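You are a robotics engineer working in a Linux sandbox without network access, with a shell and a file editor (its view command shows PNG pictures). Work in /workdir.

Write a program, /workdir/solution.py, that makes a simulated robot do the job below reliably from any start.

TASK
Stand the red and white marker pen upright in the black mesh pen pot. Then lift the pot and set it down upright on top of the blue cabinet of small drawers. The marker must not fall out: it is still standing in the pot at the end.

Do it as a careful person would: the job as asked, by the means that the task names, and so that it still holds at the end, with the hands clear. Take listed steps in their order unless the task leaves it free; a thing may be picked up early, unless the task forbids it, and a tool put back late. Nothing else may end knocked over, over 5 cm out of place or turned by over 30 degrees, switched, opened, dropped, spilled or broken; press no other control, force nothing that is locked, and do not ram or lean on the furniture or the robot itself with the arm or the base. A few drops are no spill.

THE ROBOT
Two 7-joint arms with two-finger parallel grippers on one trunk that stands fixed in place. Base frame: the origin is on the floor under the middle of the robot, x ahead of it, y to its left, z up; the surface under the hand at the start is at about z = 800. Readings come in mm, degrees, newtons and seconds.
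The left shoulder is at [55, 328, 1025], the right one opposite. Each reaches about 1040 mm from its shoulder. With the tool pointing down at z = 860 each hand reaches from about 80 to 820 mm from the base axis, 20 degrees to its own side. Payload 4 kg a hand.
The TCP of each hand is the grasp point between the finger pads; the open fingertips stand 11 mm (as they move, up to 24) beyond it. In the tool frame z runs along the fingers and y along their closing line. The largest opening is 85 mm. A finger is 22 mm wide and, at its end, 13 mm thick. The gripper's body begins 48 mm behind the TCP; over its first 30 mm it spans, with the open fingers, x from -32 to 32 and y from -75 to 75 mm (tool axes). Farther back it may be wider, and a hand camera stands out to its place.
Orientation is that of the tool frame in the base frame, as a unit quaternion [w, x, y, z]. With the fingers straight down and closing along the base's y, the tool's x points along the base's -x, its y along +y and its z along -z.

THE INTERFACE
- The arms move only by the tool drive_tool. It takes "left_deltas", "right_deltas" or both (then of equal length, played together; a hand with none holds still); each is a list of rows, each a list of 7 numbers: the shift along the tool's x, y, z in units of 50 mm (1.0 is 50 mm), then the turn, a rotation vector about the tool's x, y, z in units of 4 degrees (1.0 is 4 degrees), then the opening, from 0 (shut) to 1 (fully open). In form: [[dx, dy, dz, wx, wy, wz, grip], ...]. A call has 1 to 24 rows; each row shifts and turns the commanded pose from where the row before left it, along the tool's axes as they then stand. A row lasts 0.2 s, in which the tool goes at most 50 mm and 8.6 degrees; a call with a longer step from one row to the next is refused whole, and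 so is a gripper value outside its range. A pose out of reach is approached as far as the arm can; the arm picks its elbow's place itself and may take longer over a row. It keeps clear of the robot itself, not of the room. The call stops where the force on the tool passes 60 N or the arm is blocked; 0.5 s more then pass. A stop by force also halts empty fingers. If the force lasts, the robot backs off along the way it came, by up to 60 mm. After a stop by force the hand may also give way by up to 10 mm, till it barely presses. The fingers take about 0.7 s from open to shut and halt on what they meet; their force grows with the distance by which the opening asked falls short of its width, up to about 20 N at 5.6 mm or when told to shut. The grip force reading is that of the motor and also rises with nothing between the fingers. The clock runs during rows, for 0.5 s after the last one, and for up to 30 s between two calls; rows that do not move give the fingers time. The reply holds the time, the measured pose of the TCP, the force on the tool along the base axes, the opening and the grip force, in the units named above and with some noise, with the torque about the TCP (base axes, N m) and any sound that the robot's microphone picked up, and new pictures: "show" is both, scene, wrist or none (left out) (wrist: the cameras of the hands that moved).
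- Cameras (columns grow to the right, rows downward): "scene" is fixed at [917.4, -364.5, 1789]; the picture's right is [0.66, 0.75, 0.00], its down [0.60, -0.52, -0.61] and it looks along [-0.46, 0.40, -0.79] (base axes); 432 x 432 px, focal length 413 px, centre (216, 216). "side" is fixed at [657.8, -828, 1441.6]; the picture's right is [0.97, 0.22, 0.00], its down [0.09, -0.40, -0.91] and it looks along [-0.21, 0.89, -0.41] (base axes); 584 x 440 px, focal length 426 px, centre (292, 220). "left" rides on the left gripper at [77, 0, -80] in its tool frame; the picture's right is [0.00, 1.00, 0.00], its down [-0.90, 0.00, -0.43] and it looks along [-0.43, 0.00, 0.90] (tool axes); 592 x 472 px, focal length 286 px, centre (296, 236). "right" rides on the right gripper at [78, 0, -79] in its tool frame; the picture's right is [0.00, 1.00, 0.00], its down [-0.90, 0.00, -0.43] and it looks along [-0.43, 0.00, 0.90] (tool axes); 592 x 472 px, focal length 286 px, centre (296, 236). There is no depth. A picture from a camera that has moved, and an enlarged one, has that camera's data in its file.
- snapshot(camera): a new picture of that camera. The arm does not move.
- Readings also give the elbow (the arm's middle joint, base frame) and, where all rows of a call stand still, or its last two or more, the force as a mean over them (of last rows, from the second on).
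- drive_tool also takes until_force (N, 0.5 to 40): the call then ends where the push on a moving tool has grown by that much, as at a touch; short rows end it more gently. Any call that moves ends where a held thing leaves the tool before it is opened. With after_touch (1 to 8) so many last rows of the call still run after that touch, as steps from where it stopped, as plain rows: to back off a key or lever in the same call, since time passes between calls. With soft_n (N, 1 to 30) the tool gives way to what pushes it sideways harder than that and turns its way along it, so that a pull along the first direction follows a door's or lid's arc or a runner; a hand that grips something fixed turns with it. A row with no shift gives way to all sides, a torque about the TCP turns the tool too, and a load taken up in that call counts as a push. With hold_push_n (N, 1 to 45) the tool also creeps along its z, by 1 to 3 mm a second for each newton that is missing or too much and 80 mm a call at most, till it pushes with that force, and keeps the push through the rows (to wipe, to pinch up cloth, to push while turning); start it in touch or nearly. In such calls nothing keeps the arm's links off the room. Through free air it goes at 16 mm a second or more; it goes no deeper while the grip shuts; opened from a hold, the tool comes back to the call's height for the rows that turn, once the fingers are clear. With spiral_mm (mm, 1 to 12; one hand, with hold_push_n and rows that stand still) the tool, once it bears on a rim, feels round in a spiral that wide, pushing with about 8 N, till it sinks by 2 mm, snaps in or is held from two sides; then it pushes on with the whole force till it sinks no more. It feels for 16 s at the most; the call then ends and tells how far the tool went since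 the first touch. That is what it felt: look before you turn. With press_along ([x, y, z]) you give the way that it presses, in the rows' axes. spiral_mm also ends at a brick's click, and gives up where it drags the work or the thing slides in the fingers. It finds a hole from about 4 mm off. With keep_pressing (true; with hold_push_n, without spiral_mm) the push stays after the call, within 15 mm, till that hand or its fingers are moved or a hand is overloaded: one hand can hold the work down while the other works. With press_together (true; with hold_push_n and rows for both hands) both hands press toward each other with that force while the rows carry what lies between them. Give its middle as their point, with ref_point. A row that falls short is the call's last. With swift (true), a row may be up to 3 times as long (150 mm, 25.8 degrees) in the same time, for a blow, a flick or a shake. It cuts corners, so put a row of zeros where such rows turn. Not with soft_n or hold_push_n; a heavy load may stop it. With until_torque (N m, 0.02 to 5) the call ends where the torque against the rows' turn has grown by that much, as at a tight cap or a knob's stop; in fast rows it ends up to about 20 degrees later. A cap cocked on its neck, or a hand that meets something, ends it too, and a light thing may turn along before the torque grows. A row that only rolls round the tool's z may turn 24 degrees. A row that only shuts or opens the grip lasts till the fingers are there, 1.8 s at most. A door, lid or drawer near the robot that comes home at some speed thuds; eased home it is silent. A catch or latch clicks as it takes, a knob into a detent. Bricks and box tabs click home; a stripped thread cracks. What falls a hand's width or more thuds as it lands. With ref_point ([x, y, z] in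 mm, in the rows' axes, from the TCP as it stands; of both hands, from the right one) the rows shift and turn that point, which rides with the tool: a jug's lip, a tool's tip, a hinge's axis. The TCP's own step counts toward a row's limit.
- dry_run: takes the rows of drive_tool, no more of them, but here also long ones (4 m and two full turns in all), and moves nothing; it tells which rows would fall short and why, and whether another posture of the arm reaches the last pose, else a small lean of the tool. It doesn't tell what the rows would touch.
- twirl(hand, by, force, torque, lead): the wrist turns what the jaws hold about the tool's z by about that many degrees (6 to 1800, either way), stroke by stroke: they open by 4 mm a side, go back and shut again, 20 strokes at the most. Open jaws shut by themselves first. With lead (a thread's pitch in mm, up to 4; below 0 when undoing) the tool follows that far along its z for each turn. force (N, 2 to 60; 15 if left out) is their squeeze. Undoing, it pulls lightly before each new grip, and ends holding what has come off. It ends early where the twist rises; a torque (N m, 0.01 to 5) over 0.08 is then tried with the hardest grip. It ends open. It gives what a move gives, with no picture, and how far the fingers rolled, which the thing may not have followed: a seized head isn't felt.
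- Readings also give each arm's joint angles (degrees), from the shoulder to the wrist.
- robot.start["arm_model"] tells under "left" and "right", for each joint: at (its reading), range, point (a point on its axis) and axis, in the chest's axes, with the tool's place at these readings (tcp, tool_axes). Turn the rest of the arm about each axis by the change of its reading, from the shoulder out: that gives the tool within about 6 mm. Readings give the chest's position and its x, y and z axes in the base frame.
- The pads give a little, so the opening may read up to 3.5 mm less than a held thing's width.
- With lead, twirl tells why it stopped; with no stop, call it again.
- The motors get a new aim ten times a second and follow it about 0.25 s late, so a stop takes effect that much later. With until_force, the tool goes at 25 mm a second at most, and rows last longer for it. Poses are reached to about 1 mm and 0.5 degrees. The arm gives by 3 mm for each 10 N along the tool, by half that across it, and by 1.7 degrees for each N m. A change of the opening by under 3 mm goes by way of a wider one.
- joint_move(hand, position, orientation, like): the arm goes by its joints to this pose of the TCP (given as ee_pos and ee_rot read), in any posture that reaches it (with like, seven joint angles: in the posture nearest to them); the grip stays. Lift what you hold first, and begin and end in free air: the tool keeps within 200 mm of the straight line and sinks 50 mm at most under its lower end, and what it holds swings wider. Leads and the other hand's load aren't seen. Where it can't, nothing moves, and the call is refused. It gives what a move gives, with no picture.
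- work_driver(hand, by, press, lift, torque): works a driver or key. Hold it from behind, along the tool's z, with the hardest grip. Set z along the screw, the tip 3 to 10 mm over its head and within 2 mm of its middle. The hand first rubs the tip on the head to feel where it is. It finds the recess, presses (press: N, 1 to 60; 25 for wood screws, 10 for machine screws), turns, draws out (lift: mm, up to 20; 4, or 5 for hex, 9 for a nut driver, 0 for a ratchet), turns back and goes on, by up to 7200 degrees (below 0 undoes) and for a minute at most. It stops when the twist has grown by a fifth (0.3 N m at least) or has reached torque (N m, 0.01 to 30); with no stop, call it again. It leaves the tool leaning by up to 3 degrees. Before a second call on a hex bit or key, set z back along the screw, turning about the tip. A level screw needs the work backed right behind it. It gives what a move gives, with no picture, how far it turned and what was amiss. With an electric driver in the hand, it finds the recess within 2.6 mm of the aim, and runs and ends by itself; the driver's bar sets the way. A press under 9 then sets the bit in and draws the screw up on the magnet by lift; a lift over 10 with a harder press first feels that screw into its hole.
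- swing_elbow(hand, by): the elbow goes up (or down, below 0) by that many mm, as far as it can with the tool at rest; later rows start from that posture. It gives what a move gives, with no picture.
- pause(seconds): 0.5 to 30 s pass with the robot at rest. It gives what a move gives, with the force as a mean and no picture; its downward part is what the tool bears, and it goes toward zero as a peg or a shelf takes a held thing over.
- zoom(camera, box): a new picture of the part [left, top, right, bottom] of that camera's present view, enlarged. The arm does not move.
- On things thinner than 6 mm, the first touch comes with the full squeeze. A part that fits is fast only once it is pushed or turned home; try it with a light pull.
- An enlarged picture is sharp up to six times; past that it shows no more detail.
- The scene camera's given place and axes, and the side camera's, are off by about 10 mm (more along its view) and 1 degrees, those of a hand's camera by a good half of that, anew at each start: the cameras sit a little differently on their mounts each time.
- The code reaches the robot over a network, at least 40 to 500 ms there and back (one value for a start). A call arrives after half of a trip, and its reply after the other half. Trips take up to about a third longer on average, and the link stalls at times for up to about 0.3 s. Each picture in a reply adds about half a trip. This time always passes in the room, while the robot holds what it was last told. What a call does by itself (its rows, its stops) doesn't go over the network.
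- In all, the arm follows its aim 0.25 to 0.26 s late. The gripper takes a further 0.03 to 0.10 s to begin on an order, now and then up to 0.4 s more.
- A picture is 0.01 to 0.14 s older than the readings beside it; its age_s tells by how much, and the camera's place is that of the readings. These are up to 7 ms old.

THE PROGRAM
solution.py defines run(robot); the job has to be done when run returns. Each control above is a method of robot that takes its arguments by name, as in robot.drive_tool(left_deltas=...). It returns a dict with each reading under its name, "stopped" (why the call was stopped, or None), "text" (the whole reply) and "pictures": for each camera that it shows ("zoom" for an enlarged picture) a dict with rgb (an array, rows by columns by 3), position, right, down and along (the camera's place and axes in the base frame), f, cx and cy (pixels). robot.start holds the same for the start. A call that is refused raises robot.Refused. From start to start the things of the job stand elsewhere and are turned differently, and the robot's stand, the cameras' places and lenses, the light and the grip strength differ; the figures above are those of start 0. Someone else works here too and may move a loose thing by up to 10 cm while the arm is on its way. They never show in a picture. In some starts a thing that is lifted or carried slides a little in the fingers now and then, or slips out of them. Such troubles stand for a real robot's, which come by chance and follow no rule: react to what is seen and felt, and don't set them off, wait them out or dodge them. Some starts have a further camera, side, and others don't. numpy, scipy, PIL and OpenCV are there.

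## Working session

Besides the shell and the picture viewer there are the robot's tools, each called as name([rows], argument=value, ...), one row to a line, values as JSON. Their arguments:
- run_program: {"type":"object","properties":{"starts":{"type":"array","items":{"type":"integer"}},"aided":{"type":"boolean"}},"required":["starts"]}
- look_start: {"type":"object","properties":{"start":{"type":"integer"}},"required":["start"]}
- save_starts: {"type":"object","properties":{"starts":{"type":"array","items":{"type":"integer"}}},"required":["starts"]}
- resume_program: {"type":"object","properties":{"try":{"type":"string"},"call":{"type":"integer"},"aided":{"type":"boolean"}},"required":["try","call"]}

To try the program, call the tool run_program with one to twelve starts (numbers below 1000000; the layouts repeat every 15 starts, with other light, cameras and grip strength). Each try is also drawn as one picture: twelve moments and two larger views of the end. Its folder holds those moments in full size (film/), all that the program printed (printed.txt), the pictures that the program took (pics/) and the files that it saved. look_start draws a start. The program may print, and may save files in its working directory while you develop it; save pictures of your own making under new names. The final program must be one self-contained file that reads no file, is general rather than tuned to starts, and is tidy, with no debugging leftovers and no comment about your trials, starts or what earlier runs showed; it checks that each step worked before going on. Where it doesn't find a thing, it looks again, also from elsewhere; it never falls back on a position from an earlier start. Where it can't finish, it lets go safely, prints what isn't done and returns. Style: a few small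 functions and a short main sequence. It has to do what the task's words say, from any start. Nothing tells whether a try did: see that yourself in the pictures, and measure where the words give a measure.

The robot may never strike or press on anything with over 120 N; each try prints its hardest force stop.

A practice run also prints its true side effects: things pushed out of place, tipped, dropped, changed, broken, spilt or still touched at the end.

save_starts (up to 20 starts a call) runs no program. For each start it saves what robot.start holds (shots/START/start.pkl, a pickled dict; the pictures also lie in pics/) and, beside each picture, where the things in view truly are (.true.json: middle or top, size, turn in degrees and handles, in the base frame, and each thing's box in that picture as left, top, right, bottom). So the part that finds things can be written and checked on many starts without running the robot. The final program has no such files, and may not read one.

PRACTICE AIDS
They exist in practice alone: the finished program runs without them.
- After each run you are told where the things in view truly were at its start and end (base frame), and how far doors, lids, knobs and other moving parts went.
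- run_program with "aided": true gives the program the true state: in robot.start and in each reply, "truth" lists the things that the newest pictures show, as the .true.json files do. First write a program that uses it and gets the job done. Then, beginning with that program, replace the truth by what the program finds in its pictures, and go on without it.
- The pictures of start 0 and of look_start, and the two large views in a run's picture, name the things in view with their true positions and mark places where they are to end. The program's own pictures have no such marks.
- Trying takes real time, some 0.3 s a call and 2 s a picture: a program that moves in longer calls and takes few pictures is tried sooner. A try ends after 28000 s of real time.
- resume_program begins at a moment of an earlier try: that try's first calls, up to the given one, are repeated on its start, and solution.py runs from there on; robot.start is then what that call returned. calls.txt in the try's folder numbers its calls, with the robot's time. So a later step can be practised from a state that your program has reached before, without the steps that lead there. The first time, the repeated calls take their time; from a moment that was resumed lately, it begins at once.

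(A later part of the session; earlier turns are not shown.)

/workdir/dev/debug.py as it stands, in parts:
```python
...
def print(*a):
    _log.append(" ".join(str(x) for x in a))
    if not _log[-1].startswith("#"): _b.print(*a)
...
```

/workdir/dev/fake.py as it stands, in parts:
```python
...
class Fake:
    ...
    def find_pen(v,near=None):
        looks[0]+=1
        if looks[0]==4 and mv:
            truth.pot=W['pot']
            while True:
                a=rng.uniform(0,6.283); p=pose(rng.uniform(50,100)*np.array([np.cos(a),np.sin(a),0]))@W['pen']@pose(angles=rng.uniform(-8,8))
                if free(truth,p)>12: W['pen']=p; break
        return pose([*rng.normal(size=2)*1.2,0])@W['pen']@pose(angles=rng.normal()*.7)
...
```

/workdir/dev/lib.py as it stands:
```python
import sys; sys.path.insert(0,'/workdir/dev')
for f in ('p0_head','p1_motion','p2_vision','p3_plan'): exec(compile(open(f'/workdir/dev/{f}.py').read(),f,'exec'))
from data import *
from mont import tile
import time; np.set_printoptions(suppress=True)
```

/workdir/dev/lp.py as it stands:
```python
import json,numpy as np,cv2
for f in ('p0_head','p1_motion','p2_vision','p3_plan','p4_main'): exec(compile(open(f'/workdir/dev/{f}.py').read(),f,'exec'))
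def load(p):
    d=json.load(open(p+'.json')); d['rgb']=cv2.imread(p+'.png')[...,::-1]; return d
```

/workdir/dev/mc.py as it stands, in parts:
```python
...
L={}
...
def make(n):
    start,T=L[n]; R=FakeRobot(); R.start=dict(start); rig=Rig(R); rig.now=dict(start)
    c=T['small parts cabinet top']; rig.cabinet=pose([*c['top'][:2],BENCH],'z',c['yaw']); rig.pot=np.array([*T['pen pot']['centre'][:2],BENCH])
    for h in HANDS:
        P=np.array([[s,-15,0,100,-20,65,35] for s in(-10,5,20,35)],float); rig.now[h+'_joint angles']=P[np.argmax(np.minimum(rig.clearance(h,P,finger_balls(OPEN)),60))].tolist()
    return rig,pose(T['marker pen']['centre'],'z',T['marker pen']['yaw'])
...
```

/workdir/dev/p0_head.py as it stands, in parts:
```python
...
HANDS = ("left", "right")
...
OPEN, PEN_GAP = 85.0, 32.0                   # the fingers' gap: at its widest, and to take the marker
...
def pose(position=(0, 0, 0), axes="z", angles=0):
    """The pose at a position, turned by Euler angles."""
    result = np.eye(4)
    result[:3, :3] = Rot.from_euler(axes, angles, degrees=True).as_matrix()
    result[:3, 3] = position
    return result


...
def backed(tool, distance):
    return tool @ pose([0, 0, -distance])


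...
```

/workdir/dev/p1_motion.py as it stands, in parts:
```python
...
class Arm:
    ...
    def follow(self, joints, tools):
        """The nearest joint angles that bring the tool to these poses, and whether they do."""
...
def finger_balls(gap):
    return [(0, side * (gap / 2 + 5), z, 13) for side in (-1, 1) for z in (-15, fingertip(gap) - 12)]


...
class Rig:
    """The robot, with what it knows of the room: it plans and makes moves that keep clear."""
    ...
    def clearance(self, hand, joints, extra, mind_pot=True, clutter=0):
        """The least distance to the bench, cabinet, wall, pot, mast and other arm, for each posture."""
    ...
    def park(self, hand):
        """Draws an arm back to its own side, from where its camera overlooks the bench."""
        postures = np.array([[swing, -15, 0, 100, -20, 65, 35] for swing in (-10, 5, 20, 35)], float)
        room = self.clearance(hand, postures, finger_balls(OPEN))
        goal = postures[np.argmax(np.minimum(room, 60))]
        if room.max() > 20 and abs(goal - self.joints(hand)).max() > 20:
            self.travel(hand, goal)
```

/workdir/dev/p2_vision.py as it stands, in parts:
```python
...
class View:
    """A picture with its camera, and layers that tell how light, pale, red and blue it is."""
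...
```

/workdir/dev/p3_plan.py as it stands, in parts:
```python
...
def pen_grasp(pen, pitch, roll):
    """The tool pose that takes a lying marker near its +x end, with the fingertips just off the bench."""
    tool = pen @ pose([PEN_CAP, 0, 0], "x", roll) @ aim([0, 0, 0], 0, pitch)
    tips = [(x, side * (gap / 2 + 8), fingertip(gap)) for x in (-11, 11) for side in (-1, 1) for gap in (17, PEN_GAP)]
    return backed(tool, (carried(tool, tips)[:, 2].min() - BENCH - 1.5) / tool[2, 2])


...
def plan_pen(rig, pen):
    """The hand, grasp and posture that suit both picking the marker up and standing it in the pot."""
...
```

run_program(starts=[115,116,117,118,119,120,121,122,123,124,125,140], aided=false)

```text
start 115: the program ran to its end; ended at 216 s after 100 calls; force stops 0; side effects: none; picture: runs/015_start115/film.png
truly, at the start (base frame, mm): marker pen middle [709.0, -206.0, 809.0], turned 145.0 degrees; pen pot middle [445.0, -1.0, 849.0], turned -51.0 degrees; small parts cabinet top top [783.0, 288.0, 1100.0], turned -45.0 degrees; coin cell middle [658.0, 352.0, 1032.0], turned 45.0 degrees; top left small parts cabinet drawer middle [677.0, 388.0, 1048.0], slid to 0.0 (shut 0.0, open 125.0); second left small parts cabinet drawer middle [677.0, 388.0, 975.0], slid to 0.0 (shut 0.0, open 125.0); top second small parts cabinet drawer middle [746.0, 319.0, 1048.0], slid to 0.0 (shut 0.0, open 125.0); third left small parts cabinet drawer middle [677.0, 388.0, 902.0], slid to 0.0 (shut 0.0, open 125.0); second second small parts cabinet drawer middle [746.0, 319.0, 975.0], slid to 0.0 (shut 0.0, open 125.0); bottom left small parts cabinet drawer middle [677.0, 388.0, 829.0], slid to 0.0 (shut 0.0, open 125.0); third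 second small parts cabinet drawer middle [746.0, 319.0, 902.0], slid to 0.0 (shut 0.0, open 125.0)
truly, at the end (base frame, mm): marker pen middle [773.0, 264.0, 1171.0], turned -108.0 degrees; pen pot middle [779.0, 283.0, 1149.0], turned -126.0 degrees; small parts cabinet top top [783.0, 288.0, 1100.0], turned -45.0 degrees; coin cell middle [658.0, 352.0, 1032.0], turned 45.0 degrees; top left small parts cabinet drawer middle [677.0, 388.0, 1048.0], slid to 0.0 (shut 0.0, open 125.0); coin cell middle [727.0, 284.0, 1032.0], turned 145.0 degrees; second left small parts cabinet drawer middle [677.0, 388.0, 975.0], slid to 0.0 (shut 0.0, open 125.0); top second small parts cabinet drawer middle [746.0, 319.0, 1048.0], slid to 0.0 (shut 0.0, open 125.0); second second small parts cabinet drawer middle [746.0, 319.0, 975.0], slid to 0.0 (shut 0.0, open 125.0); third left small parts cabinet drawer middle [677.0, 388.0, 902.0], slid to 0.0 (shut 0.0, open 125.0); top third small parts cabinet drawer middle [814.0, 251.0, 1048.0], slid to 0.0 (shut 0.0, open 125.0); third second small parts cabinet drawer middle [746.0, 319.0, 902.0], slid to 0.0 (shut 0.0, open 125.0)
truly, parts that move: top left small parts cabinet drawer slides from 0 (shut) to 125 (open) mm: 0 at the start, 0 to 0 on the way, 0 at the end; second left small parts cabinet drawer slides from 0 (shut) to 125 (open) mm: 0 at the start, 0 to 0 on the way, 0 at the end; top second small parts cabinet drawer slides from 0 (shut) to 125 (open) mm: 0 at the start, 0 to 0 on the way, 0 at the end; third left small parts cabinet drawer slides from 0 (shut) to 125 (open) mm: 0 at the start, 0 to 0 on the way, 0 at the end; second second small parts cabinet drawer slides from 0 (shut) to 125 (open) mm: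 0 at the start, 0 to 0 on the way, 0 at the end; bottom left small parts cabinet drawer slides from 0 (shut) to 125 (open) mm: 0 at the start, 0 to 0 on the way, 0 at the end; third second small parts cabinet drawer slides from 0 (shut) to 125 (open) mm: 0 at the start, 0 to 0 on the way, 0 at the end; top third small parts cabinet drawer slides from 0 (shut) to 125 (open) mm: 0 at the start, 0 to 0 on the way, 0 at the end
Done: the pot stands on the cabinet with the marker in it.

start 116: the program ran to its end; ended at 230 s after 95 calls; force stops 0; side effects: none; picture: runs/015_start116/film.png
truly, at the start (base frame, mm): marker pen middle [615.0, -102.0, 809.0], turned 36.0 degrees; pen pot middle [689.0, 117.0, 849.0], turned -156.0 degrees; small parts cabinet top top [783.0, 288.0, 1100.0], turned -45.0 degrees; coin cell middle [658.0, 352.0, 1032.0], turned 45.0 degrees; top left small parts cabinet drawer middle [677.0, 388.0, 1048.0], slid to 0.0 (shut 0.0, open 125.0); second left small parts cabinet drawer middle [677.0, 388.0, 975.0], slid to 0.0 (shut 0.0, open 125.0); top second small parts cabinet drawer middle [746.0, 319.0, 1048.0], slid to 0.0 (shut 0.0, open 125.0); third left small parts cabinet drawer middle [677.0, 388.0, 902.0], slid to 0.0 (shut 0.0, open 125.0); second second small parts cabinet drawer middle [746.0, 319.0, 975.0], slid to 0.0 (shut 0.0, open 125.0); bottom left small parts cabinet drawer middle [677.0, 388.0, 829.0], slid to 0.0 (shut 0.0, open 125.0); third second small parts cabinet drawer middle [746.0, 319.0, 902.0], slid to 0.0 (shut 0.0, open 125.0); nail brush middle [689.0, -371.0, 817.0], turned -25.0 degrees
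truly, at the end (base frame, mm): marker pen middle [796.0, 302.0, 1171.0], turned 55.0 degrees; pen pot middle [783.0, 287.0, 1149.0], turned -157.0 degrees; small parts cabinet top top [783.0, 288.0, 1100.0], turned -45.0 degrees; coin cell middle [658.0, 352.0, 1032.0], turned 45.0 degrees; top left small parts cabinet drawer middle [677.0, 388.0, 1048.0], slid to 0.0 (shut 0.0, open 125.0); coin cell middle [727.0, 284.0, 1032.0], turned 145.0 degrees; second left small parts cabinet drawer middle [677.0, 388.0, 975.0], slid to 0.0 (shut 0.0, open 125.0); top second small parts cabinet drawer middle [746.0, 319.0, 1048.0], slid to 0.0 (shut 0.0, open 125.0); second second small parts cabinet drawer middle [746.0, 319.0, 975.0], slid to 0.0 (shut 0.0, open 125.0); third left small parts cabinet drawer middle [677.0, 388.0, 902.0], slid to 0.0 (shut 0.0, open 125.0); top third small parts cabinet drawer middle [814.0, 251.0, 1048.0], slid to 0.0 (shut 0.0, open 125.0); third second small parts cabinet drawer middle [746.0, 319.0, 902.0], slid to 0.0 (shut 0.0, open 125.0)
truly, parts that move: top left small parts cabinet drawer slides from 0 (shut) to 125 (open) mm: 0 at the start, 0 to 0 on the way, 0 at the end; second left small parts cabinet drawer slides from 0 (shut) to 125 (open) mm: 0 at the start, 0 to 0 on the way, 0 at the end; top second small parts cabinet drawer slides from 0 (shut) to 125 (open) mm: 0 at the start, 0 to 0 on the way, 0 at the end; third left small parts cabinet drawer slides from 0 (shut) to 125 (open) mm: 0 at the start, 0 to 0 on the way, 0 at the end; second second small parts cabinet drawer slides from 0 (shut) to 125 (open) mm: 0 at the start, 0 to 0 on the way, 0 at the end; bottom left small parts cabinet drawer slides from 0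 (shut) to 125 (open) mm: 0 at the start, 0 to 0 on the way, 0 at the end; third second small parts cabinet drawer slides from 0 (shut) to 125 (open) mm: 0 at the start, 0 to 0 on the way, 0 at the end; top third small parts cabinet drawer slides from 0 (shut) to 125 (open) mm: 0 at the start, 0 to 0 on the way, 0 at the end
Done: the pot stands on the cabinet with the marker in it.

start 117: the program ran to its end; ended at 216 s after 98 calls; force stops 0; side effects: none; picture: runs/015_start117/film.png
truly, at the start (base frame, mm): marker pen middle [616.0, -284.0, 809.0], turned -62.0 degrees; pen pot middle [440.0, -6.0, 849.0], turned -121.0 degrees; small parts cabinet top top [783.0, 288.0, 1100.0], turned -45.0 degrees; coin cell middle [658.0, 352.0, 1032.0], turned 45.0 degrees; top left small parts cabinet drawer middle [677.0, 388.0, 1048.0], slid to 0.0 (shut 0.0, open 125.0); second left small parts cabinet drawer middle [677.0, 388.0, 975.0], slid to 0.0 (shut 0.0, open 125.0); top second small parts cabinet drawer middle [746.0, 319.0, 1048.0], slid to 0.0 (shut 0.0, open 125.0); third left small parts cabinet drawer middle [677.0, 388.0, 902.0], slid to 0.0 (shut 0.0, open 125.0); second second small parts cabinet drawer middle [746.0, 319.0, 975.0], slid to 0.0 (shut 0.0, open 125.0); bottom left small parts cabinet drawer middle [677.0, 388.0, 829.0], slid to 0.0 (shut 0.0, open 125.0); third second small parts cabinet drawer middle [746.0, 319.0, 902.0], slid to 0.0 (shut 0.0, open 125.0)
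truly, at the end (base frame, mm): marker pen middle [773.0, 265.0, 1171.0], turned -101.0 degrees; pen pot middle [780.0, 285.0, 1149.0], turned 165.0 degrees; small parts cabinet top top [783.0, 288.0, 1100.0], turned -45.0 degrees; top left small parts cabinet drawer middle [677.0, 388.0, 1048.0], slid to 0.0 (shut 0.0, open 125.0); second left small parts cabinet drawer middle [677.0, 388.0, 975.0], slid to 0.0 (shut 0.0, open 125.0); top second small parts cabinet drawer middle [746.0, 319.0, 1048.0], slid to 0.0 (shut 0.0, open 125.0); second second small parts cabinet drawer middle [746.0, 319.0, 975.0], slid to 0.0 (shut 0.0, open 125.0); third left small parts cabinet drawer middle [677.0, 388.0, 902.0], slid to 0.0 (shut 0.0, open 125.0); top third small parts cabinet drawer middle [814.0, 251.0, 1048.0], slid to 0.0 (shut 0.0, open 125.0); third second small parts cabinet drawer middle [746.0, 319.0, 902.0], slid to 0.0 (shut 0.0, open 125.0)
truly, parts that move: top left small parts cabinet drawer slides from 0 (shut) to 125 (open) mm: 0 at the start, 0 to 0 on the way, 0 at the end; second left small parts cabinet drawer slides from 0 (shut) to 125 (open) mm: 0 at the start, 0 to 0 on the way, 0 at the end; top second small parts cabinet drawer slides from 0 (shut) to 125 (open) mm: 0 at the start, 0 to 0 on the way, 0 at the end; third left small parts cabinet drawer slides from 0 (shut) to 125 (open) mm: 0 at the start, 0 to 0 on the way, 0 at the end; second second small parts cabinet drawer slides from 0 (shut) to 125 (open) mm: 0 at the start, 0 to 0 on the way, 0 at the end; bottom left small parts cabinet drawer slides from 0 (shut) to 125 (open) mm: 0 at the start, 0 to 0 on the way, 0 at the end; third second small parts cabinet drawer slides from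 0 (shut) to 125 (open) mm: 0 at the start, 0 to 0 on the way, 0 at the end; top third small parts cabinet drawer slides from 0 (shut) to 125 (open) mm: 0 at the start, 0 to 0 on the way, 0 at the end
Done: the pot stands on the cabinet with the marker in it.

start 118: the program ran to its end; ended at 201 s after 99 calls; force stops 0; side effects: none; picture: runs/015_start118/film.png
truly, at the start (base frame, mm): marker pen middle [741.0, -211.0, 809.0], turned -131.0 degrees; pen pot middle [751.0, 122.0, 849.0], turned 147.0 degrees; small parts cabinet top top [783.0, 288.0, 1100.0], turned -45.0 degrees; coin cell middle [658.0, 352.0, 1032.0], turned 45.0 degrees; top left small parts cabinet drawer middle [677.0, 388.0, 1048.0], slid to 0.0 (shut 0.0, open 125.0); second left small parts cabinet drawer middle [677.0, 388.0, 975.0], slid to 0.0 (shut 0.0, open 125.0); top second small parts cabinet drawer middle [746.0, 319.0, 1048.0], slid to 0.0 (shut 0.0, open 125.0); third left small parts cabinet drawer middle [677.0, 388.0, 902.0], slid to 0.0 (shut 0.0, open 125.0); second second small parts cabinet drawer middle [746.0, 319.0, 975.0], slid to 0.0 (shut 0.0, open 125.0); bottom left small parts cabinet drawer middle [677.0, 388.0, 829.0], slid to 0.0 (shut 0.0, open 125.0); third second small parts cabinet drawer middle [746.0, 319.0, 902.0], slid to 0.0 (shut 0.0, open 125.0)
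truly, at the end (base frame, mm): marker pen middle [797.0, 296.0, 1171.0], turned 47.0 degrees; pen pot middle [782.0, 283.0, 1149.0], turned 148.0 degrees; small parts cabinet top top [783.0, 288.0, 1100.0], turned -45.0 degrees; coin cell middle [658.0, 352.0, 1032.0], turned 45.0 degrees; top left small parts cabinet drawer middle [677.0, 388.0, 1048.0], slid to 0.0 (shut 0.0, open 125.0); coin cell middle [727.0, 284.0, 1032.0], turned 145.0 degrees; second left small parts cabinet drawer middle [677.0, 388.0, 975.0], slid to 0.0 (shut 0.0, open 125.0); top second small parts cabinet drawer middle [746.0, 319.0, 1048.0], slid to 0.0 (shut 0.0, open 125.0); second second small parts cabinet drawer middle [746.0, 319.0, 975.0], slid to 0.0 (shut 0.0, open 125.0); third left small parts cabinet drawer middle [677.0, 388.0, 902.0], slid to 0.0 (shut 0.0, open 125.0); top third small parts cabinet drawer middle [814.0, 251.0, 1048.0], slid to 0.0 (shut 0.0, open 125.0); third second small parts cabinet drawer middle [746.0, 319.0, 902.0], slid to 0.0 (shut 0.0, open 125.0)
truly, parts that move: top left small parts cabinet drawer slides from 0 (shut) to 125 (open) mm: 0 at the start, 0 to 0 on the way, 0 at the end; second left small parts cabinet drawer slides from 0 (shut) to 125 (open) mm: 0 at the start, 0 to 0 on the way, 0 at the end; top second small parts cabinet drawer slides from 0 (shut) to 125 (open) mm: 0 at the start, 0 to 0 on the way, 0 at the end; third left small parts cabinet drawer slides from 0 (shut) to 125 (open) mm: 0 at the start, 0 to 0 on the way, 0 at the end; second second small parts cabinet drawer slides from 0 (shut) to 125 (open) mm: 0 at the start, 0 to 0 on the way, 0 at the end; bottom left small parts cabinet drawer slides from 0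 (shut) to 125 (open) mm: 0 at the start, 0 to 0 on the way, 0 at the end; third second small parts cabinet drawer slides from 0 (shut) to 125 (open) mm: 0 at the start, 0 to 0 on the way, 0 at the end; top third small parts cabinet drawer slides from 0 (shut) to 125 (open) mm: 0 at the start, 0 to 0 on the way, 0 at the end
Done: the pot stands on the cabinet with the marker in it.

start 119: the program ran to its end; ended at 197 s after 99 calls; force stops 0; side effects: none; picture: runs/015_start119/film.png
truly, at the start (base frame, mm): marker pen middle [676.0, 21.0, 809.0], turned -19.0 degrees; pen pot middle [737.0, -132.0, 849.0], turned -80.0 degrees; small parts cabinet top top [783.0, 288.0, 1100.0], turned -45.0 degrees; coin cell middle [658.0, 352.0, 1032.0], turned 45.0 degrees; top left small parts cabinet drawer middle [677.0, 388.0, 1048.0], slid to 0.0 (shut 0.0, open 125.0); second left small parts cabinet drawer middle [677.0, 388.0, 975.0], slid to 0.0 (shut 0.0, open 125.0); top second small parts cabinet drawer middle [746.0, 319.0, 1048.0], slid to 0.0 (shut 0.0, open 125.0); third left small parts cabinet drawer middle [677.0, 388.0, 902.0], slid to 0.0 (shut 0.0, open 125.0); second second small parts cabinet drawer middle [746.0, 319.0, 975.0], slid to 0.0 (shut 0.0, open 125.0); bottom left small parts cabinet drawer middle [677.0, 388.0, 829.0], slid to 0.0 (shut 0.0, open 125.0); third second small parts cabinet drawer middle [746.0, 319.0, 902.0], slid to 0.0 (shut 0.0, open 125.0)
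truly, at the end (base frame, mm): marker pen middle [801.0, 276.0, 1171.0], turned -20.0 degrees; pen pot middle [782.0, 284.0, 1149.0], turned -80.0 degrees; small parts cabinet top top [783.0, 288.0, 1100.0], turned -45.0 degrees; top left small parts cabinet drawer middle [677.0, 388.0, 1048.0], slid to 0.0 (shut 0.0, open 125.0); second left small parts cabinet drawer middle [677.0, 388.0, 975.0], slid to 0.0 (shut 0.0, open 125.0); top second small parts cabinet drawer middle [746.0, 319.0, 1048.0], slid to 0.0 (shut 0.0, open 125.0); second second small parts cabinet drawer middle [746.0, 319.0, 975.0], slid to 0.0 (shut 0.0, open 125.0); third left small parts cabinet drawer middle [677.0, 388.0, 902.0], slid to 0.0 (shut 0.0, open 125.0); top third small parts cabinet drawer middle [814.0, 251.0, 1048.0], slid to 0.0 (shut 0.0, open 125.0); third second small parts cabinet drawer middle [746.0, 319.0, 902.0], slid to 0.0 (shut 0.0, open 125.0)
truly, parts that move: top left small parts cabinet drawer slides from 0 (shut) to 125 (open) mm: 0 at the start, 0 to 0 on the way, 0 at the end; second left small parts cabinet drawer slides from 0 (shut) to 125 (open) mm: 0 at the start, 0 to 0 on the way, 0 at the end; top second small parts cabinet drawer slides from 0 (shut) to 125 (open) mm: 0 at the start, 0 to 0 on the way, 0 at the end; third left small parts cabinet drawer slides from 0 (shut) to 125 (open) mm: 0 at the start, 0 to 0 on the way, 0 at the end; second second small parts cabinet drawer slides from 0 (shut) to 125 (open) mm: 0 at the start, 0 to 0 on the way, 0 at the end; bottom left small parts cabinet drawer slides from 0 (shut) to 125 (open) mm: 0 at the start, 0 to 0 on the way, 0 at the end; third second small parts cabinet drawer slides from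 0 (shut) to 125 (open) mm: 0 at the start, 0 to 0 on the way, 0 at the end; top third small parts cabinet drawer slides from 0 (shut) to 125 (open) mm: 0 at the start, 0 to 0 on the way, 0 at the end
Done: the pot stands on the cabinet with the marker in it.

start 120: the program ran to its end; ended at 261 s after 130 calls; force stops 0; side effects: none; picture: runs/015_start120/film.png
truly, at the start (base frame, mm): marker pen middle [353.0, -218.0, 809.0], turned 159.0 degrees; pen pot middle [617.0, 53.0, 849.0], turned -99.0 degrees; small parts cabinet top top [783.0, 76.0, 1100.0], turned -45.0 degrees; top left small parts cabinet drawer middle [677.0, 176.0, 1048.0], slid to 0.0 (shut 0.0, open 125.0); second left small parts cabinet drawer middle [677.0, 176.0, 975.0], slid to 0.0 (shut 0.0, open 125.0); third left small parts cabinet drawer middle [677.0, 176.0, 902.0], slid to 0.0 (shut 0.0, open 125.0); nail brush middle [654.0, -374.0, 817.0], turned -25.0 degrees; top second small parts cabinet drawer middle [746.0, 107.0, 1048.0], slid to 0.0 (shut 0.0, open 125.0)
truly, at the end (base frame, mm): marker pen middle [791.0, 86.0, 1171.0], turned 56.0 degrees; pen pot middle [780.0, 68.0, 1149.0], turned -90.0 degrees; small parts cabinet top top [783.0, 76.0, 1100.0], turned -45.0 degrees; coin cell middle [663.0, 178.0, 1032.0], turned 95.0 degrees; top left small parts cabinet drawer middle [677.0, 176.0, 1048.0], slid to 0.0 (shut 0.0, open 125.0); coin cell middle [658.0, 140.0, 1032.0], turned 45.0 degrees; second left small parts cabinet drawer middle [677.0, 176.0, 975.0], slid to 0.0 (shut 0.0, open 125.0); coin cell middle [731.0, 110.0, 1032.0], turned -165.0 degrees; top second small parts cabinet drawer middle [746.0, 107.0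, 1048.0], slid to 0.0 (shut 0.0, open 125.0); third left small parts cabinet drawer middle [677.0, 176.0, 902.0], slid to 0.0 (shut 0.0, open 125.0); coin cell middle [727.0, 71.0, 1032.0], turned 145.0 degrees; second second small parts cabinet drawer middle [746.0, 107.0, 975.0], slid to 0.0 (shut 0.0, open 125.0)
truly, parts that move: top left small parts cabinet drawer slides from 0 (shut) to 125 (open) mm: 0 at the start, 0 to 0 on the way, 0 at the end; second left small parts cabinet drawer slides from 0 (shut) to 125 (open) mm: 0 at the start, 0 to 0 on the way, 0 at the end; third left small parts cabinet drawer slides from 0 (shut) to 125 (open) mm: 0 at the start, 0 to 0 on the way, 0 at the end; top second small parts cabinet drawer slides from 0 (shut) to 125 (open) mm: 0 at the start, 0 to 0 on the way, 0 at the end; second second small parts cabinet drawer slides from 0 (shut) to 125 (open) mm: 0 at the start, 0 to 0 on the way, 0 at the end; top third small parts cabinet drawer slides from 0 (shut) to 125 (open) mm: 0 at the start, 0 to 0 on the way, 0 at the end; top right small parts cabinet drawer slides from 0 (shut) to 125 (open) mm: 0 at the start, 0 to 0 on the way, 0 at the end; second third small parts cabinet drawer slides from 0 (shut) to 125 (open) mm: 0 at the start, 0 to 0 on the way, 0 at the end
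Stopped short: the marker isn't where it was.
Done: the pot stands on the cabinet with the marker in it.

start 121: the program ran to its end; ended at 272 s after 131 calls; force stops 0; side effects: none; picture: runs/015_start121/film.png
truly, at the start (base frame, mm): marker pen middle [639.0, -98.0, 809.0], turned 116.0 degrees; pen pot middle [451.0, 147.0, 849.0], turned -139.0 degrees; small parts cabinet top top [819.0, 324.0, 1100.0], turned -45.0 degrees
truly, at the end (base frame, mm): marker pen middle [807.0, 333.0, 1172.0], turned 134.0 degrees; pen pot middle [819.0, 317.0, 1149.0], turned -50.0 degrees; small parts cabinet top top [819.0, 324.0, 1100.0], turned -45.0 degrees; top left small parts cabinet drawer middle [712.0, 423.0, 1048.0], slid to 0.0 (shut 0.0, open 125.0); second left small parts cabinet drawer middle [712.0, 423.0, 975.0], slid to 0.0 (shut 0.0, open 125.0); top second small parts cabinet drawer middle [781.0, 355.0, 1048.0], slid to 0.0 (shut 0.0, open 125.0); second second small parts cabinet drawer middle [781.0, 355.0, 975.0], slid to 0.0 (shut 0.0, open 125.0); third left small parts cabinet drawer middle [712.0, 423.0, 902.0], slid to 0.0 (shut 0.0, open 125.0); top third small parts cabinet drawer middle [850.0, 286.0, 1048.0], slid to 0.0 (shut 0.0, open 125.0)
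truly, parts that move: top left small parts cabinet drawer slides from 0 (shut) to 125 (open) mm: 0 at the start, 0 to 0 on the way, 0 at the end; second left small parts cabinet drawer slides from 0 (shut) to 125 (open) mm: 0 at the start, 0 to 0 on the way, 0 at the end; top second small parts cabinet drawer slides from 0 (shut) to 125 (open) mm: 0 at the start, 0 to 0 on the way, 0 at the end; second second small parts cabinet drawer slides from 0 (shut) to 125 (open) mm: 0 at the start, 0 to 0 on the way, 0 at the end; third left small parts cabinet drawer slides from 0 (shut) to 125 (open) mm: 0 at the start, 0 to 0 on the way, 0 at the end; top third small parts cabinet drawer slides from 0 (shut) to 125 (open) mm: 0 at the start, 0 to 0 on the way, 0 at the end; top right small parts cabinet drawer slides from 0 (shut) to 125 (open) mm: 0 at the start, 0 to 0 on the way, 0 at the end; second third small parts cabinet drawer slides from 0 (shut) to 125 (open) mm: 0 at the start, 0 to 0 on the way, 0 at the end
Stopped short: the marker isn't where it was.
Done: the pot stands on the cabinet with the marker in it.

start 122: the program ran to its end; ended at 292 s after 139 calls; force stops 0; side effects: none; picture: runs/015_start122/film.png
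truly, at the start (base frame, mm): marker pen middle [610.0, -196.0, 809.0], turned 133.0 degrees; pen pot middle [579.0, -45.0, 849.0], turned 132.0 degrees; small parts cabinet top top [819.0, 253.0, 1100.0], turned -45.0 degrees; top left small parts cabinet drawer middle [712.0, 352.0, 1048.0], slid to 0.0 (shut 0.0, open 125.0); second left small parts cabinet drawer middle [712.0, 352.0, 975.0], slid to 0.0 (shut 0.0, open 125.0); third left small parts cabinet drawer middle [712.0, 352.0, 902.0], slid to 0.0 (shut 0.0, open 125.0); top second small parts cabinet drawer middle [781.0, 284.0, 1048.0], slid to 0.0 (shut 0.0, open 125.0); second second small parts cabinet drawer middle [781.0, 284.0, 975.0], slid to 0.0 (shut 0.0, open 125.0)
truly, at the end (base frame, mm): marker pen middle [835.0, 244.0, 1171.0], turned -52.0 degrees; pen pot middle [819.0, 258.0, 1149.0], turned 139.0 degrees; small parts cabinet top top [819.0, 253.0, 1100.0], turned -45.0 degrees; top left small parts cabinet drawer middle [712.0, 352.0, 1048.0], slid to 0.0 (shut 0.0, open 125.0); second left small parts cabinet drawer middle [712.0, 352.0, 975.0], slid to 0.0 (shut 0.0, open 125.0); top second small parts cabinet drawer middle [781.0, 284.0, 1048.0], slid to 0.0 (shut 0.0, open 125.0); third left small parts cabinet drawer middle [712.0, 352.0, 902.0], slid to 0.0 (shut 0.0, open 125.0); second second small parts cabinet drawer middle [781.0, 284.0, 975.0], slid to 0.0 (shut 0.0, open 125.0)
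truly, parts that move: top left small parts cabinet drawer slides from 0 (shut) to 125 (open) mm: 0 at the start, 0 to 0 on the way, 0 at the end; second left small parts cabinet drawer slides from 0 (shut) to 125 (open) mm: 0 at the start, 0 to 0 on the way, 0 at the end; third left small parts cabinet drawer slides from 0 (shut) to 125 (open) mm: 0 at the start, 0 to 0 on the way, 0 at the end; top second small parts cabinet drawer slides from 0 (shut) to 125 (open) mm: 0 at the start, 0 to 0 on the way, 0 at the end; second second small parts cabinet drawer slides from 0 (shut) to 125 (open) mm: 0 at the start, 0 to 0 on the way, 0 at the end; top third small parts cabinet drawer slides from 0 (shut) to 125 (open) mm: 0 at the start, 0 to 0 on the way, 0 at the end; top right small parts cabinet drawer slides from 0 (shut) to 125 (open) mm: 0 at the start, 0 to 0 on the way, 0 at the end; second third small parts cabinet drawer slides from 0 (shut) to 125 (open) mm: 0 at the start, 0 to 0 on the way, 0 at the end
Stopped short: the hand's way is blocked.
Done: the pot stands on the cabinet with the marker in it.

start 123: the program ran to its end; ended at 198 s after 97 calls; force stops 0; side effects: none; picture: runs/015_start123/film.png
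truly, at the start (base frame, mm): marker pen middle [636.0, -241.0, 809.0], turned 142.0 degrees; pen pot middle [669.0, -71.0, 849.0], turned 12.0 degrees; small parts cabinet top top [819.0, 324.0, 1100.0], turned -45.0 degrees; top left small parts cabinet drawer middle [712.0, 423.0, 1048.0], slid to 0.0 (shut 0.0, open 125.0); second left small parts cabinet drawer middle [712.0, 423.0, 975.0], slid to 0.0 (shut 0.0, open 125.0); top second small parts cabinet drawer middle [781.0, 354.0, 1048.0], slid to 0.0 (shut 0.0, open 125.0); third left small parts cabinet drawer middle [712.0, 423.0, 902.0], slid to 0.0 (shut 0.0, open 125.0); second second small parts cabinet drawer middle [781.0, 354.0, 975.0], slid to 0.0 (shut 0.0, open 125.0)
truly, at the end (base frame, mm): marker pen middle [840.0, 325.0, 1171.0], turned 3.0 degrees; pen pot middle [819.0, 321.0, 1149.0], turned 12.0 degrees; small parts cabinet top top [819.0, 324.0, 1100.0], turned -45.0 degrees; top left small parts cabinet drawer middle [712.0, 423.0, 1048.0], slid to 0.0 (shut 0.0, open 125.0); second left small parts cabinet drawer middle [712.0, 423.0, 975.0], slid to 0.0 (shut 0.0, open 125.0); top second small parts cabinet drawer middle [781.0, 354.0, 1048.0], slid to 0.0 (shut 0.0, open 125.0); second second small parts cabinet drawer middle [781.0, 354.0, 975.0], slid to 0.0 (shut 0.0, open 125.0); third left small parts cabinet drawer middle [712.0, 423.0, 902.0], slid to 0.0 (shut 0.0, open 125.0); top third small parts cabinet drawer middle [850.0, 286.0, 1048.0], slid to 0.0 (shut 0.0, open 125.0)
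truly, parts that move: top left small parts cabinet drawer slides from 0 (shut) to 125 (open) mm: 0 at the start, 0 to 0 on the way, 0 at the end; second left small parts cabinet drawer slides from 0 (shut) to 125 (open) mm: 0 at the start, 0 to 0 on the way, 0 at the end; top second small parts cabinet drawer slides from 0 (shut) to 125 (open) mm: 0 at the start, 0 to 0 on the way, 0 at the end; third left small parts cabinet drawer slides from 0 (shut) to 125 (open) mm: 0 at the start, 0 to 0 on the way, 0 at the end; second second small parts cabinet drawer slides from 0 (shut) to 125 (open) mm: 0 at the start, 0 to 0 on the way, 0 at the end; top third small parts cabinet drawer slides from 0 (shut) to 125 (open) mm: 0 at the start, 0 to 0 on the way, 0 at the end; top right small parts cabinet drawer slides from 0 (shut) to 125 (open) mm: 0 at the start, 0 to 0 on the way, 0 at the end; second third small parts cabinet drawer slides from 0 (shut) to 125 (open) mm: 0 at the start, 0 to 0 on the way, 0 at the end
Done: the pot stands on the cabinet with the marker in it.

start 124: the program ran to its end; ended at 281 s after 129 calls; force stops 0; side effects: none; picture: runs/015_start124/film.png
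truly, at the start (base frame, mm): marker pen middle [549.0, -90.0, 809.0], turned 164.0 degrees; pen pot middle [543.0, 204.0, 849.0], turned -36.0 degrees; small parts cabinet top top [819.0, 324.0, 1100.0], turned -45.0 degrees; coin cell middle [694.0, 387.0, 1032.0], turned 45.0 degrees
truly, at the end (base frame, mm): marker pen middle [834.0, 330.0, 1171.0], turned 36.0 degrees; pen pot middle [817.0, 318.0, 1149.0], turned -52.0 degrees; small parts cabinet top top [819.0, 324.0, 1100.0], turned -45.0 degrees; top left small parts cabinet drawer middle [712.0, 423.0, 1048.0], slid to 0.0 (shut 0.0, open 125.0); second left small parts cabinet drawer middle [712.0, 423.0, 975.0], slid to 0.0 (shut 0.0, open 125.0); top second small parts cabinet drawer middle [781.0, 355.0, 1048.0], slid to 0.0 (shut 0.0, open 125.0); second second small parts cabinet drawer middle [781.0, 355.0, 975.0], slid to 0.0 (shut 0.0, open 125.0); third left small parts cabinet drawer middle [712.0, 423.0, 902.0], slid to 0.0 (shut 0.0, open 125.0); top third small parts cabinet drawer middle [850.0, 286.0, 1048.0], slid to 0.0 (shut 0.0, open 125.0)
truly, parts that move: top left small parts cabinet drawer slides from 0 (shut) to 125 (open) mm: 0 at the start, 0 to 0 on the way, 0 at the end; second left small parts cabinet drawer slides from 0 (shut) to 125 (open) mm: 0 at the start, 0 to 0 on the way, 0 at the end; top second small parts cabinet drawer slides from 0 (shut) to 125 (open) mm: 0 at the start, 0 to 0 on the way, 0 at the end; second second small parts cabinet drawer slides from 0 (shut) to 125 (open) mm: 0 at the start, 0 to 0 on the way, 0 at the end; third left small parts cabinet drawer slides from 0 (shut) to 125 (open) mm: 0 at the start, 0 to 0 on the way, 0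 at the end; top third small parts cabinet drawer slides from 0 (shut) to 125 (open) mm: 0 at the start, 0 to 0 on the way, 0 at the end; top right small parts cabinet drawer slides from 0 (shut) to 125 (open) mm: 0 at the start, 0 to 0 on the way, 0 at the end; second third small parts cabinet drawer slides from 0 (shut) to 125 (open) mm: 0 at the start, 0 to 0 on the way, 0 at the end
Stopped short: the marker isn't where it was.
Done: the pot stands on the cabinet with the marker in it.

start 125: the program ran to its end; ended at 204 s after 97 calls; force stops 0; side effects: none; picture: runs/015_start125/film.png
truly, at the start (base frame, mm): marker pen middle [757.0, -166.0, 809.0], turned 37.0 degrees; pen pot middle [650.0, -62.0, 849.0], turned -38.0 degrees; small parts cabinet top top [854.0, 147.0, 1100.0], turned -45.0 degrees; top left small parts cabinet drawer middle [748.0, 246.0, 1048.0], slid to 0.0 (shut 0.0, open 125.0); second left small parts cabinet drawer middle [748.0, 246.0, 975.0], slid to 0.0 (shut 0.0, open 125.0); third left small parts cabinet drawer middle [748.0, 246.0, 902.0], slid to 0.0 (shut 0.0, open 125.0)
truly, at the end (base frame, mm): marker pen middle [870.0, 137.0, 1171.0], turned -33.0 degrees; pen pot middle [853.0, 149.0, 1149.0], turned -32.0 degrees; small parts cabinet top top [854.0, 147.0, 1100.0], turned -45.0 degrees; top left small parts cabinet drawer middle [748.0, 246.0, 1048.0], slid to 0.0 (shut 0.0, open 125.0); second left small parts cabinet drawer middle [748.0, 246.0, 975.0], slid to 0.0 (shut 0.0, open 125.0); top second small parts cabinet drawer middle [816.0, 178.0, 1048.0], slid to 0.0 (shut 0.0, open 125.0); third left small parts cabinet drawer middle [748.0, 246.0, 902.0], slid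 to 0.0 (shut 0.0, open 125.0)
truly, parts that move: top left small parts cabinet drawer slides from 0 (shut) to 125 (open) mm: 0 at the start, 0 to 0 on the way, 0 at the end; second left small parts cabinet drawer slides from 0 (shut) to 125 (open) mm: 0 at the start, 0 to 0 on the way, 0 at the end; third left small parts cabinet drawer slides from 0 (shut) to 125 (open) mm: 0 at the start, 0 to 0 on the way, 0 at the end; top second small parts cabinet drawer slides from 0 (shut) to 125 (open) mm: 0 at the start, 0 to 0 on the way, 0 at the end; top third small parts cabinet drawer slides from 0 (shut) to 125 (open) mm: 0 at the start, 0 to 0 on the way, 0 at the end; top right small parts cabinet drawer slides from 0 (shut) to 125 (open) mm: 0 at the start, 0 to 0 on the way, 0 at the end; second second small parts cabinet drawer slides from 0 (shut) to 125 (open) mm: 0 at the start, 0 to 0 on the way, 0 at the end; second third small parts cabinet drawer slides from 0 (shut) to 125 (open) mm: 0 at the start, 0 to 0 on the way, 0 at the end
Done: the pot stands on the cabinet with the marker in it.

start 140: the program ran to its end; ended at 195 s after 97 calls; force stops 0; side effects: none; picture: runs/015_start140/film.png
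truly, at the start (base frame, mm): marker pen middle [757.0, -165.0, 809.0], turned 37.0 degrees; pen pot middle [650.0, -62.0, 849.0], turned -37.0 degrees; small parts cabinet top top [854.0, 147.0, 1100.0], turned -45.0 degrees; coin cell middle [733.0, 249.0, 1032.0], turned 95.0 degrees; top left small parts cabinet drawer middle [748.0, 246.0, 1048.0], slid to 0.0 (shut 0.0, open 125.0); second left small parts cabinet drawer middle [748.0, 246.0, 975.0], slid to 0.0 (shut 0.0, open 125.0); third left small parts cabinet drawer middle [748.0, 246.0, 902.0], slid to 0.0 (shut 0.0, open 125.0)
truly, at the end (base frame, mm): marker pen middle [870.0, 132.0, 1171.0], turned -30.0 degrees; pen pot middle [853.0, 145.0, 1149.0], turned -33.0 degrees; small parts cabinet top top [854.0, 147.0, 1100.0], turned -45.0 degrees; top left small parts cabinet drawer middle [748.0, 246.0, 1048.0], slid to 0.0 (shut 0.0, open 125.0); second left small parts cabinet drawer middle [748.0, 246.0, 975.0], slid to 0.0 (shut 0.0, open 125.0); top second small parts cabinet drawer middle [816.0, 178.0, 1048.0], slid to 0.0 (shut 0.0, open 125.0); third left small parts cabinet drawer middle [748.0, 246.0, 902.0], slid to 0.0 (shut 0.0, open 125.0)
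truly, parts that move: top left small parts cabinet drawer slides from 0 (shut) to 125 (open) mm: 0 at the start, 0 to 0 on the way, 0 at the end; second left small parts cabinet drawer slides from 0 (shut) to 125 (open) mm: 0 at the start, 0 to 0 on the way, 0 at the end; third left small parts cabinet drawer slides from 0 (shut) to 125 (open) mm: 0 at the start, 0 to 0 on the way, 0 at the end; top second small parts cabinet drawer slides from 0 (shut) to 125 (open) mm: 0 at the start, 0 to 0 on the way, 0 at the end; top third small parts cabinet drawer slides from 0 (shut) to 125 (open) mm: 0 at the start, 0 to 0 on the way, 0 at the end; top right small parts cabinet drawer slides from 0 (shut) to 125 (open) mm: 0 at the start, 0 to 0 on the way, 0 at the end; second second small parts cabinet drawer slides from 0 (shut) to 125 (open) mm: 0 at the start, 0 to 0 on the way, 0 at the end; second third small parts cabinet drawer slides from 0 (shut) to 125 (open) mm: 0 at the start, 0 to 0 on the way, 0 at the end
Done: the pot stands on the cabinet with the marker in it.
```

```bash
cd /workdir; sed -n '44,72p' runs/015_start122/calls.txt | cut -c1-40 | tr '\n' ';'; echo; ls runs/015_start122/pics/*.png | xargs -n1 basename | tr '\n' ' '; cd dev; python3 - <<'EOF'
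from lp import *
import glob
np.set_printoptions(suppress=True)
for f in sorted(glob.glob('/workdir/runs/015_start122/pics/*.png'))[4:17]:
    d=load(f[:-4]); print(f[-14:],d['position'],end=' '); find_pen(View(d))
EOF
```

```text
44 78.6 s joint_move;45 79.6 s drive_tool;46 86.5 s joint_move;47 88.9 s joint_move;48 90.0 s drive_tool;49 90.2 s snapshot;50 94.9 s drive_tool;51 95.1 s snapshot;52 96.7 s drive_tool;53 97.9 s drive_tool;54 100.6 s drive_tool;55 102.1 s drive_tool;56 104.6 s joint_move;57 107.0 s joint_move;58 108.1 s drive_tool;59 109.2 s drive_tool;60 110.3 s drive_tool;61 111.4 s drive_tool;62 111.6 s snapshot;63 116.6 s joint_move;64 119.3 s joint_move;65 122.0 s joint_move;66 124.7 s joint_move;67 125.8 s drive_tool;68 126.0 s snapshot;69 129.2 s joint_move;70 131.9 s joint_move;71 134.6 s joint_move;72 137.3 s joint_move;
000_left.png 000_right.png 000_scene.png 000_side.png 026_right.png 038_left.png 043_left.png 048_right.png 054_right.png 062_right.png 065_right.png 078_scene.png 086_left.png 093_side.png 098_left.png 107_right.png 110_right.png 113_right.png 115_right.png 123_right.png 127_right.png 136_right.png 148_left.png 150_left.png 153_left.png 166_left.png /026_right.png [591.6, 11.3, 1377.8] # pen [ 621.3 -190.3  809. ] 130 0.56
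s/038_left.png [443.5, 292.4, 1316.3] # pen [ 617.1 -203.3  809. ] 133 0.49
s/043_left.png [551.9, 122.5, 1103.2] # pen [ 612.9 -210.2  809. ] 133 0.35
/048_right.png [445.3, -291.2, 1316.4] # pen [ 623.3 -192.   809. ] 133 0.64
/054_right.png [550.0, -217.9, 1105.3] # pen [ 619.4 -194.6  809. ] 132 0.78
/062_right.png [495.6, -68.4, 990.2] # pen [ 602.9 -187.   809. ] 133 0.9
/065_right.png [500.6, -80.4, 932.7] # pen [ 600.7 -185.1  809. ] 133 0.74
/078_scene.png [1237.0, -762.7, 1727.6] # pen [ 611.5 -207.3  809. ] 133 0.63
s/086_left.png [421.6, -113.3, 1103.3] # pen [ 615.7 -196.2  809. ] 132 0.86
s/093_side.png [585.8, -795.4, 1348.6] # pen [ 600.8 -194.8  809. ] 131 0.89
s/098_left.png [564.6, -132.2, 1105.9] # pen [ 613.5 -202.7  809. ] 132 0.6
/107_right.png [494.6, -71.2, 990.0] # pen [ 602.5 -187.2  809. ] 133 0.9
/110_right.png [503.0, -78.0, 930.2] # pen [ 600.7 -184.8  809. ] 133 0.73
```

View /workdir/runs/015_start122/film.png

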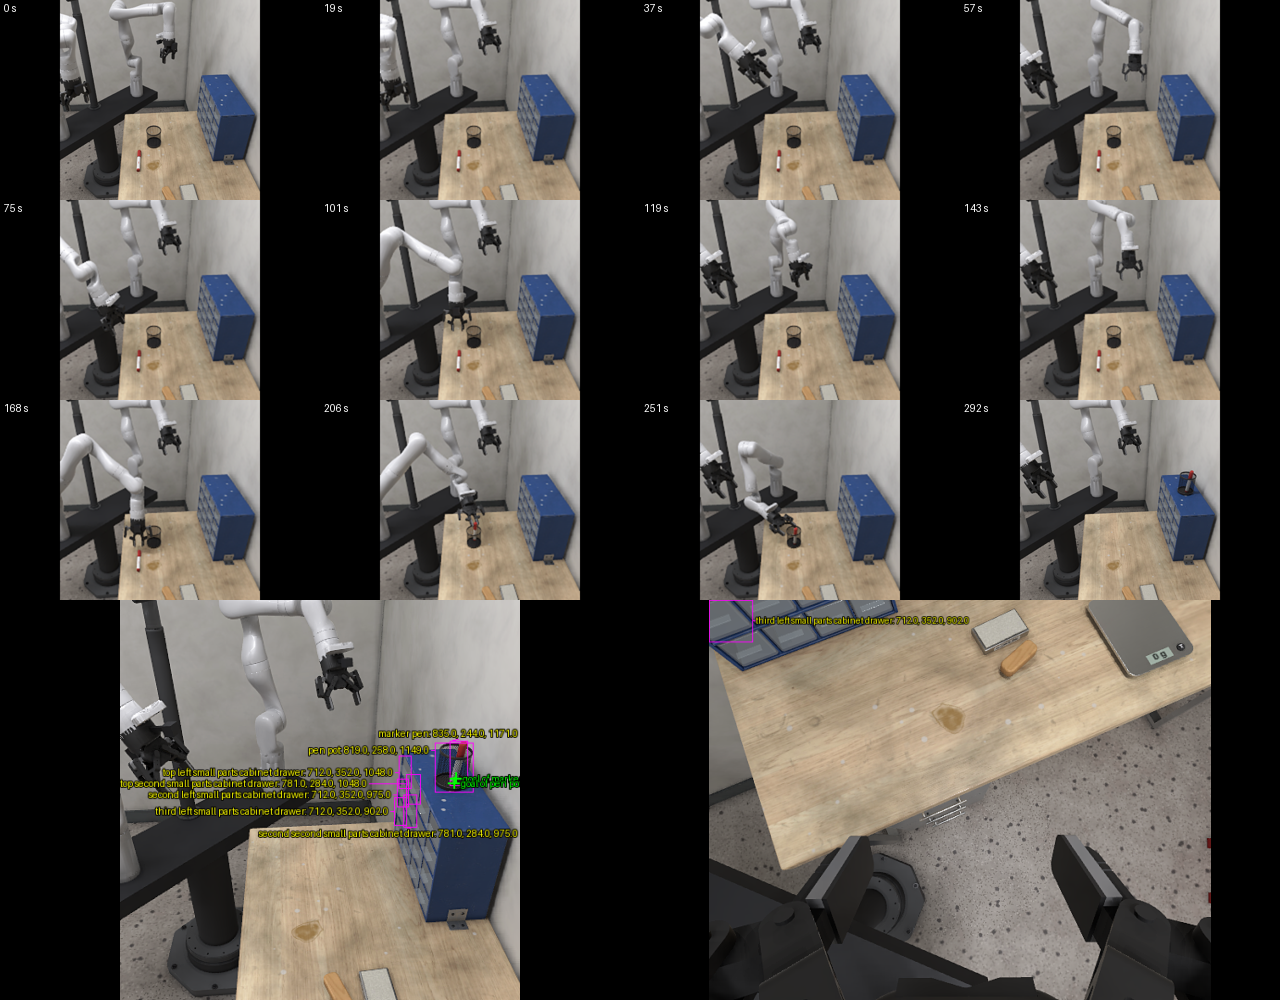

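```bash
cd /workdir/dev; cat > tight.py <<'EOF'
from fake import *
Rig.view=lambda *a:None
import fake
for n in range(15):
    truth,pen=make(n)
    W=dict(rig=truth,pen=pen,pot=truth.pot.copy())
    R=Fake(L[n][0],W); fake.find_cabinet=lambda *a:truth.cabinet; rig=Rig(R); rig.pot=truth.pot.copy()
    for h in HANDS: rig.park(h)
    hand,(pitch,end,roll),q=plan_pen(rig,pen)
    def room(pitch,roll):
        g=pen_grasp(pen@pose(angles=end),pitch,roll); Q=q[None]; out=[]
        for d in (110,80,50,35,20,0):
            for _ in range(2): Q,ok=rig.arms[hand].follow(Q,backed(g,d)[None])
            out.append(rig.clearance(hand,Q,[])[0])
        return round(min(out)), round(rig.clearance(hand,Q,finger_balls(PEN_GAP))[0],1)
    print(n,hand,pitch,end,roll,room(pitch,roll),'|' if n==2 else '',[(p,r,room(p,r)) for p in (-15,-5,5) for r in (0,-9,-16,9)] if n==2 else '')
EOF
OMP_NUM_THREADS=1 python3 tight.py | sed 's/np.float64//g'
```

```text
0 left -15 0 0 (46, (4.2))  
1 right -15 0 0 (46, (4.2))  
2 right -15 0 0 (6, (4.2)) | [(-15, 0, (6, (4.2))), (-15, -9, (14, (3.3))), (-15, -16, (20, (3.2))), (-15, 9, (0, (0.9))), (-5, 0, (18, (2.7))), (-5, -9, (27, (1.9))), (-5, -16, (31, (1.7))), (-5, 9, (4, (1.9))), (5, 0, (27, (2.7))), (5, -9, (37, (1.9))), (5, -16, (33, (1.7))), (5, 9, (15, (1.9)))]
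3 right -15 0 0 (36, (4.2))  
4 right -15 0 0 (46, (4.2))  
5 right 15 0 0 (39, (4.2))  
6 right -15 0 0 (46, (4.2))  
7 left -15 0 0 (3, (4.2))  
8 right -15 0 0 (46, (4.2))  
9 right -15 0 0 (46, (4.2))  
10 right -15 0 0 (46, (4.2))  
11 right -5 0 0 (46, (2.7))  
12 right -15 0 0 (46, (4.2))  
13 right -15 0 0 (46, (4.2))  
14 left 15 0 0 (42, (4.2))  
```

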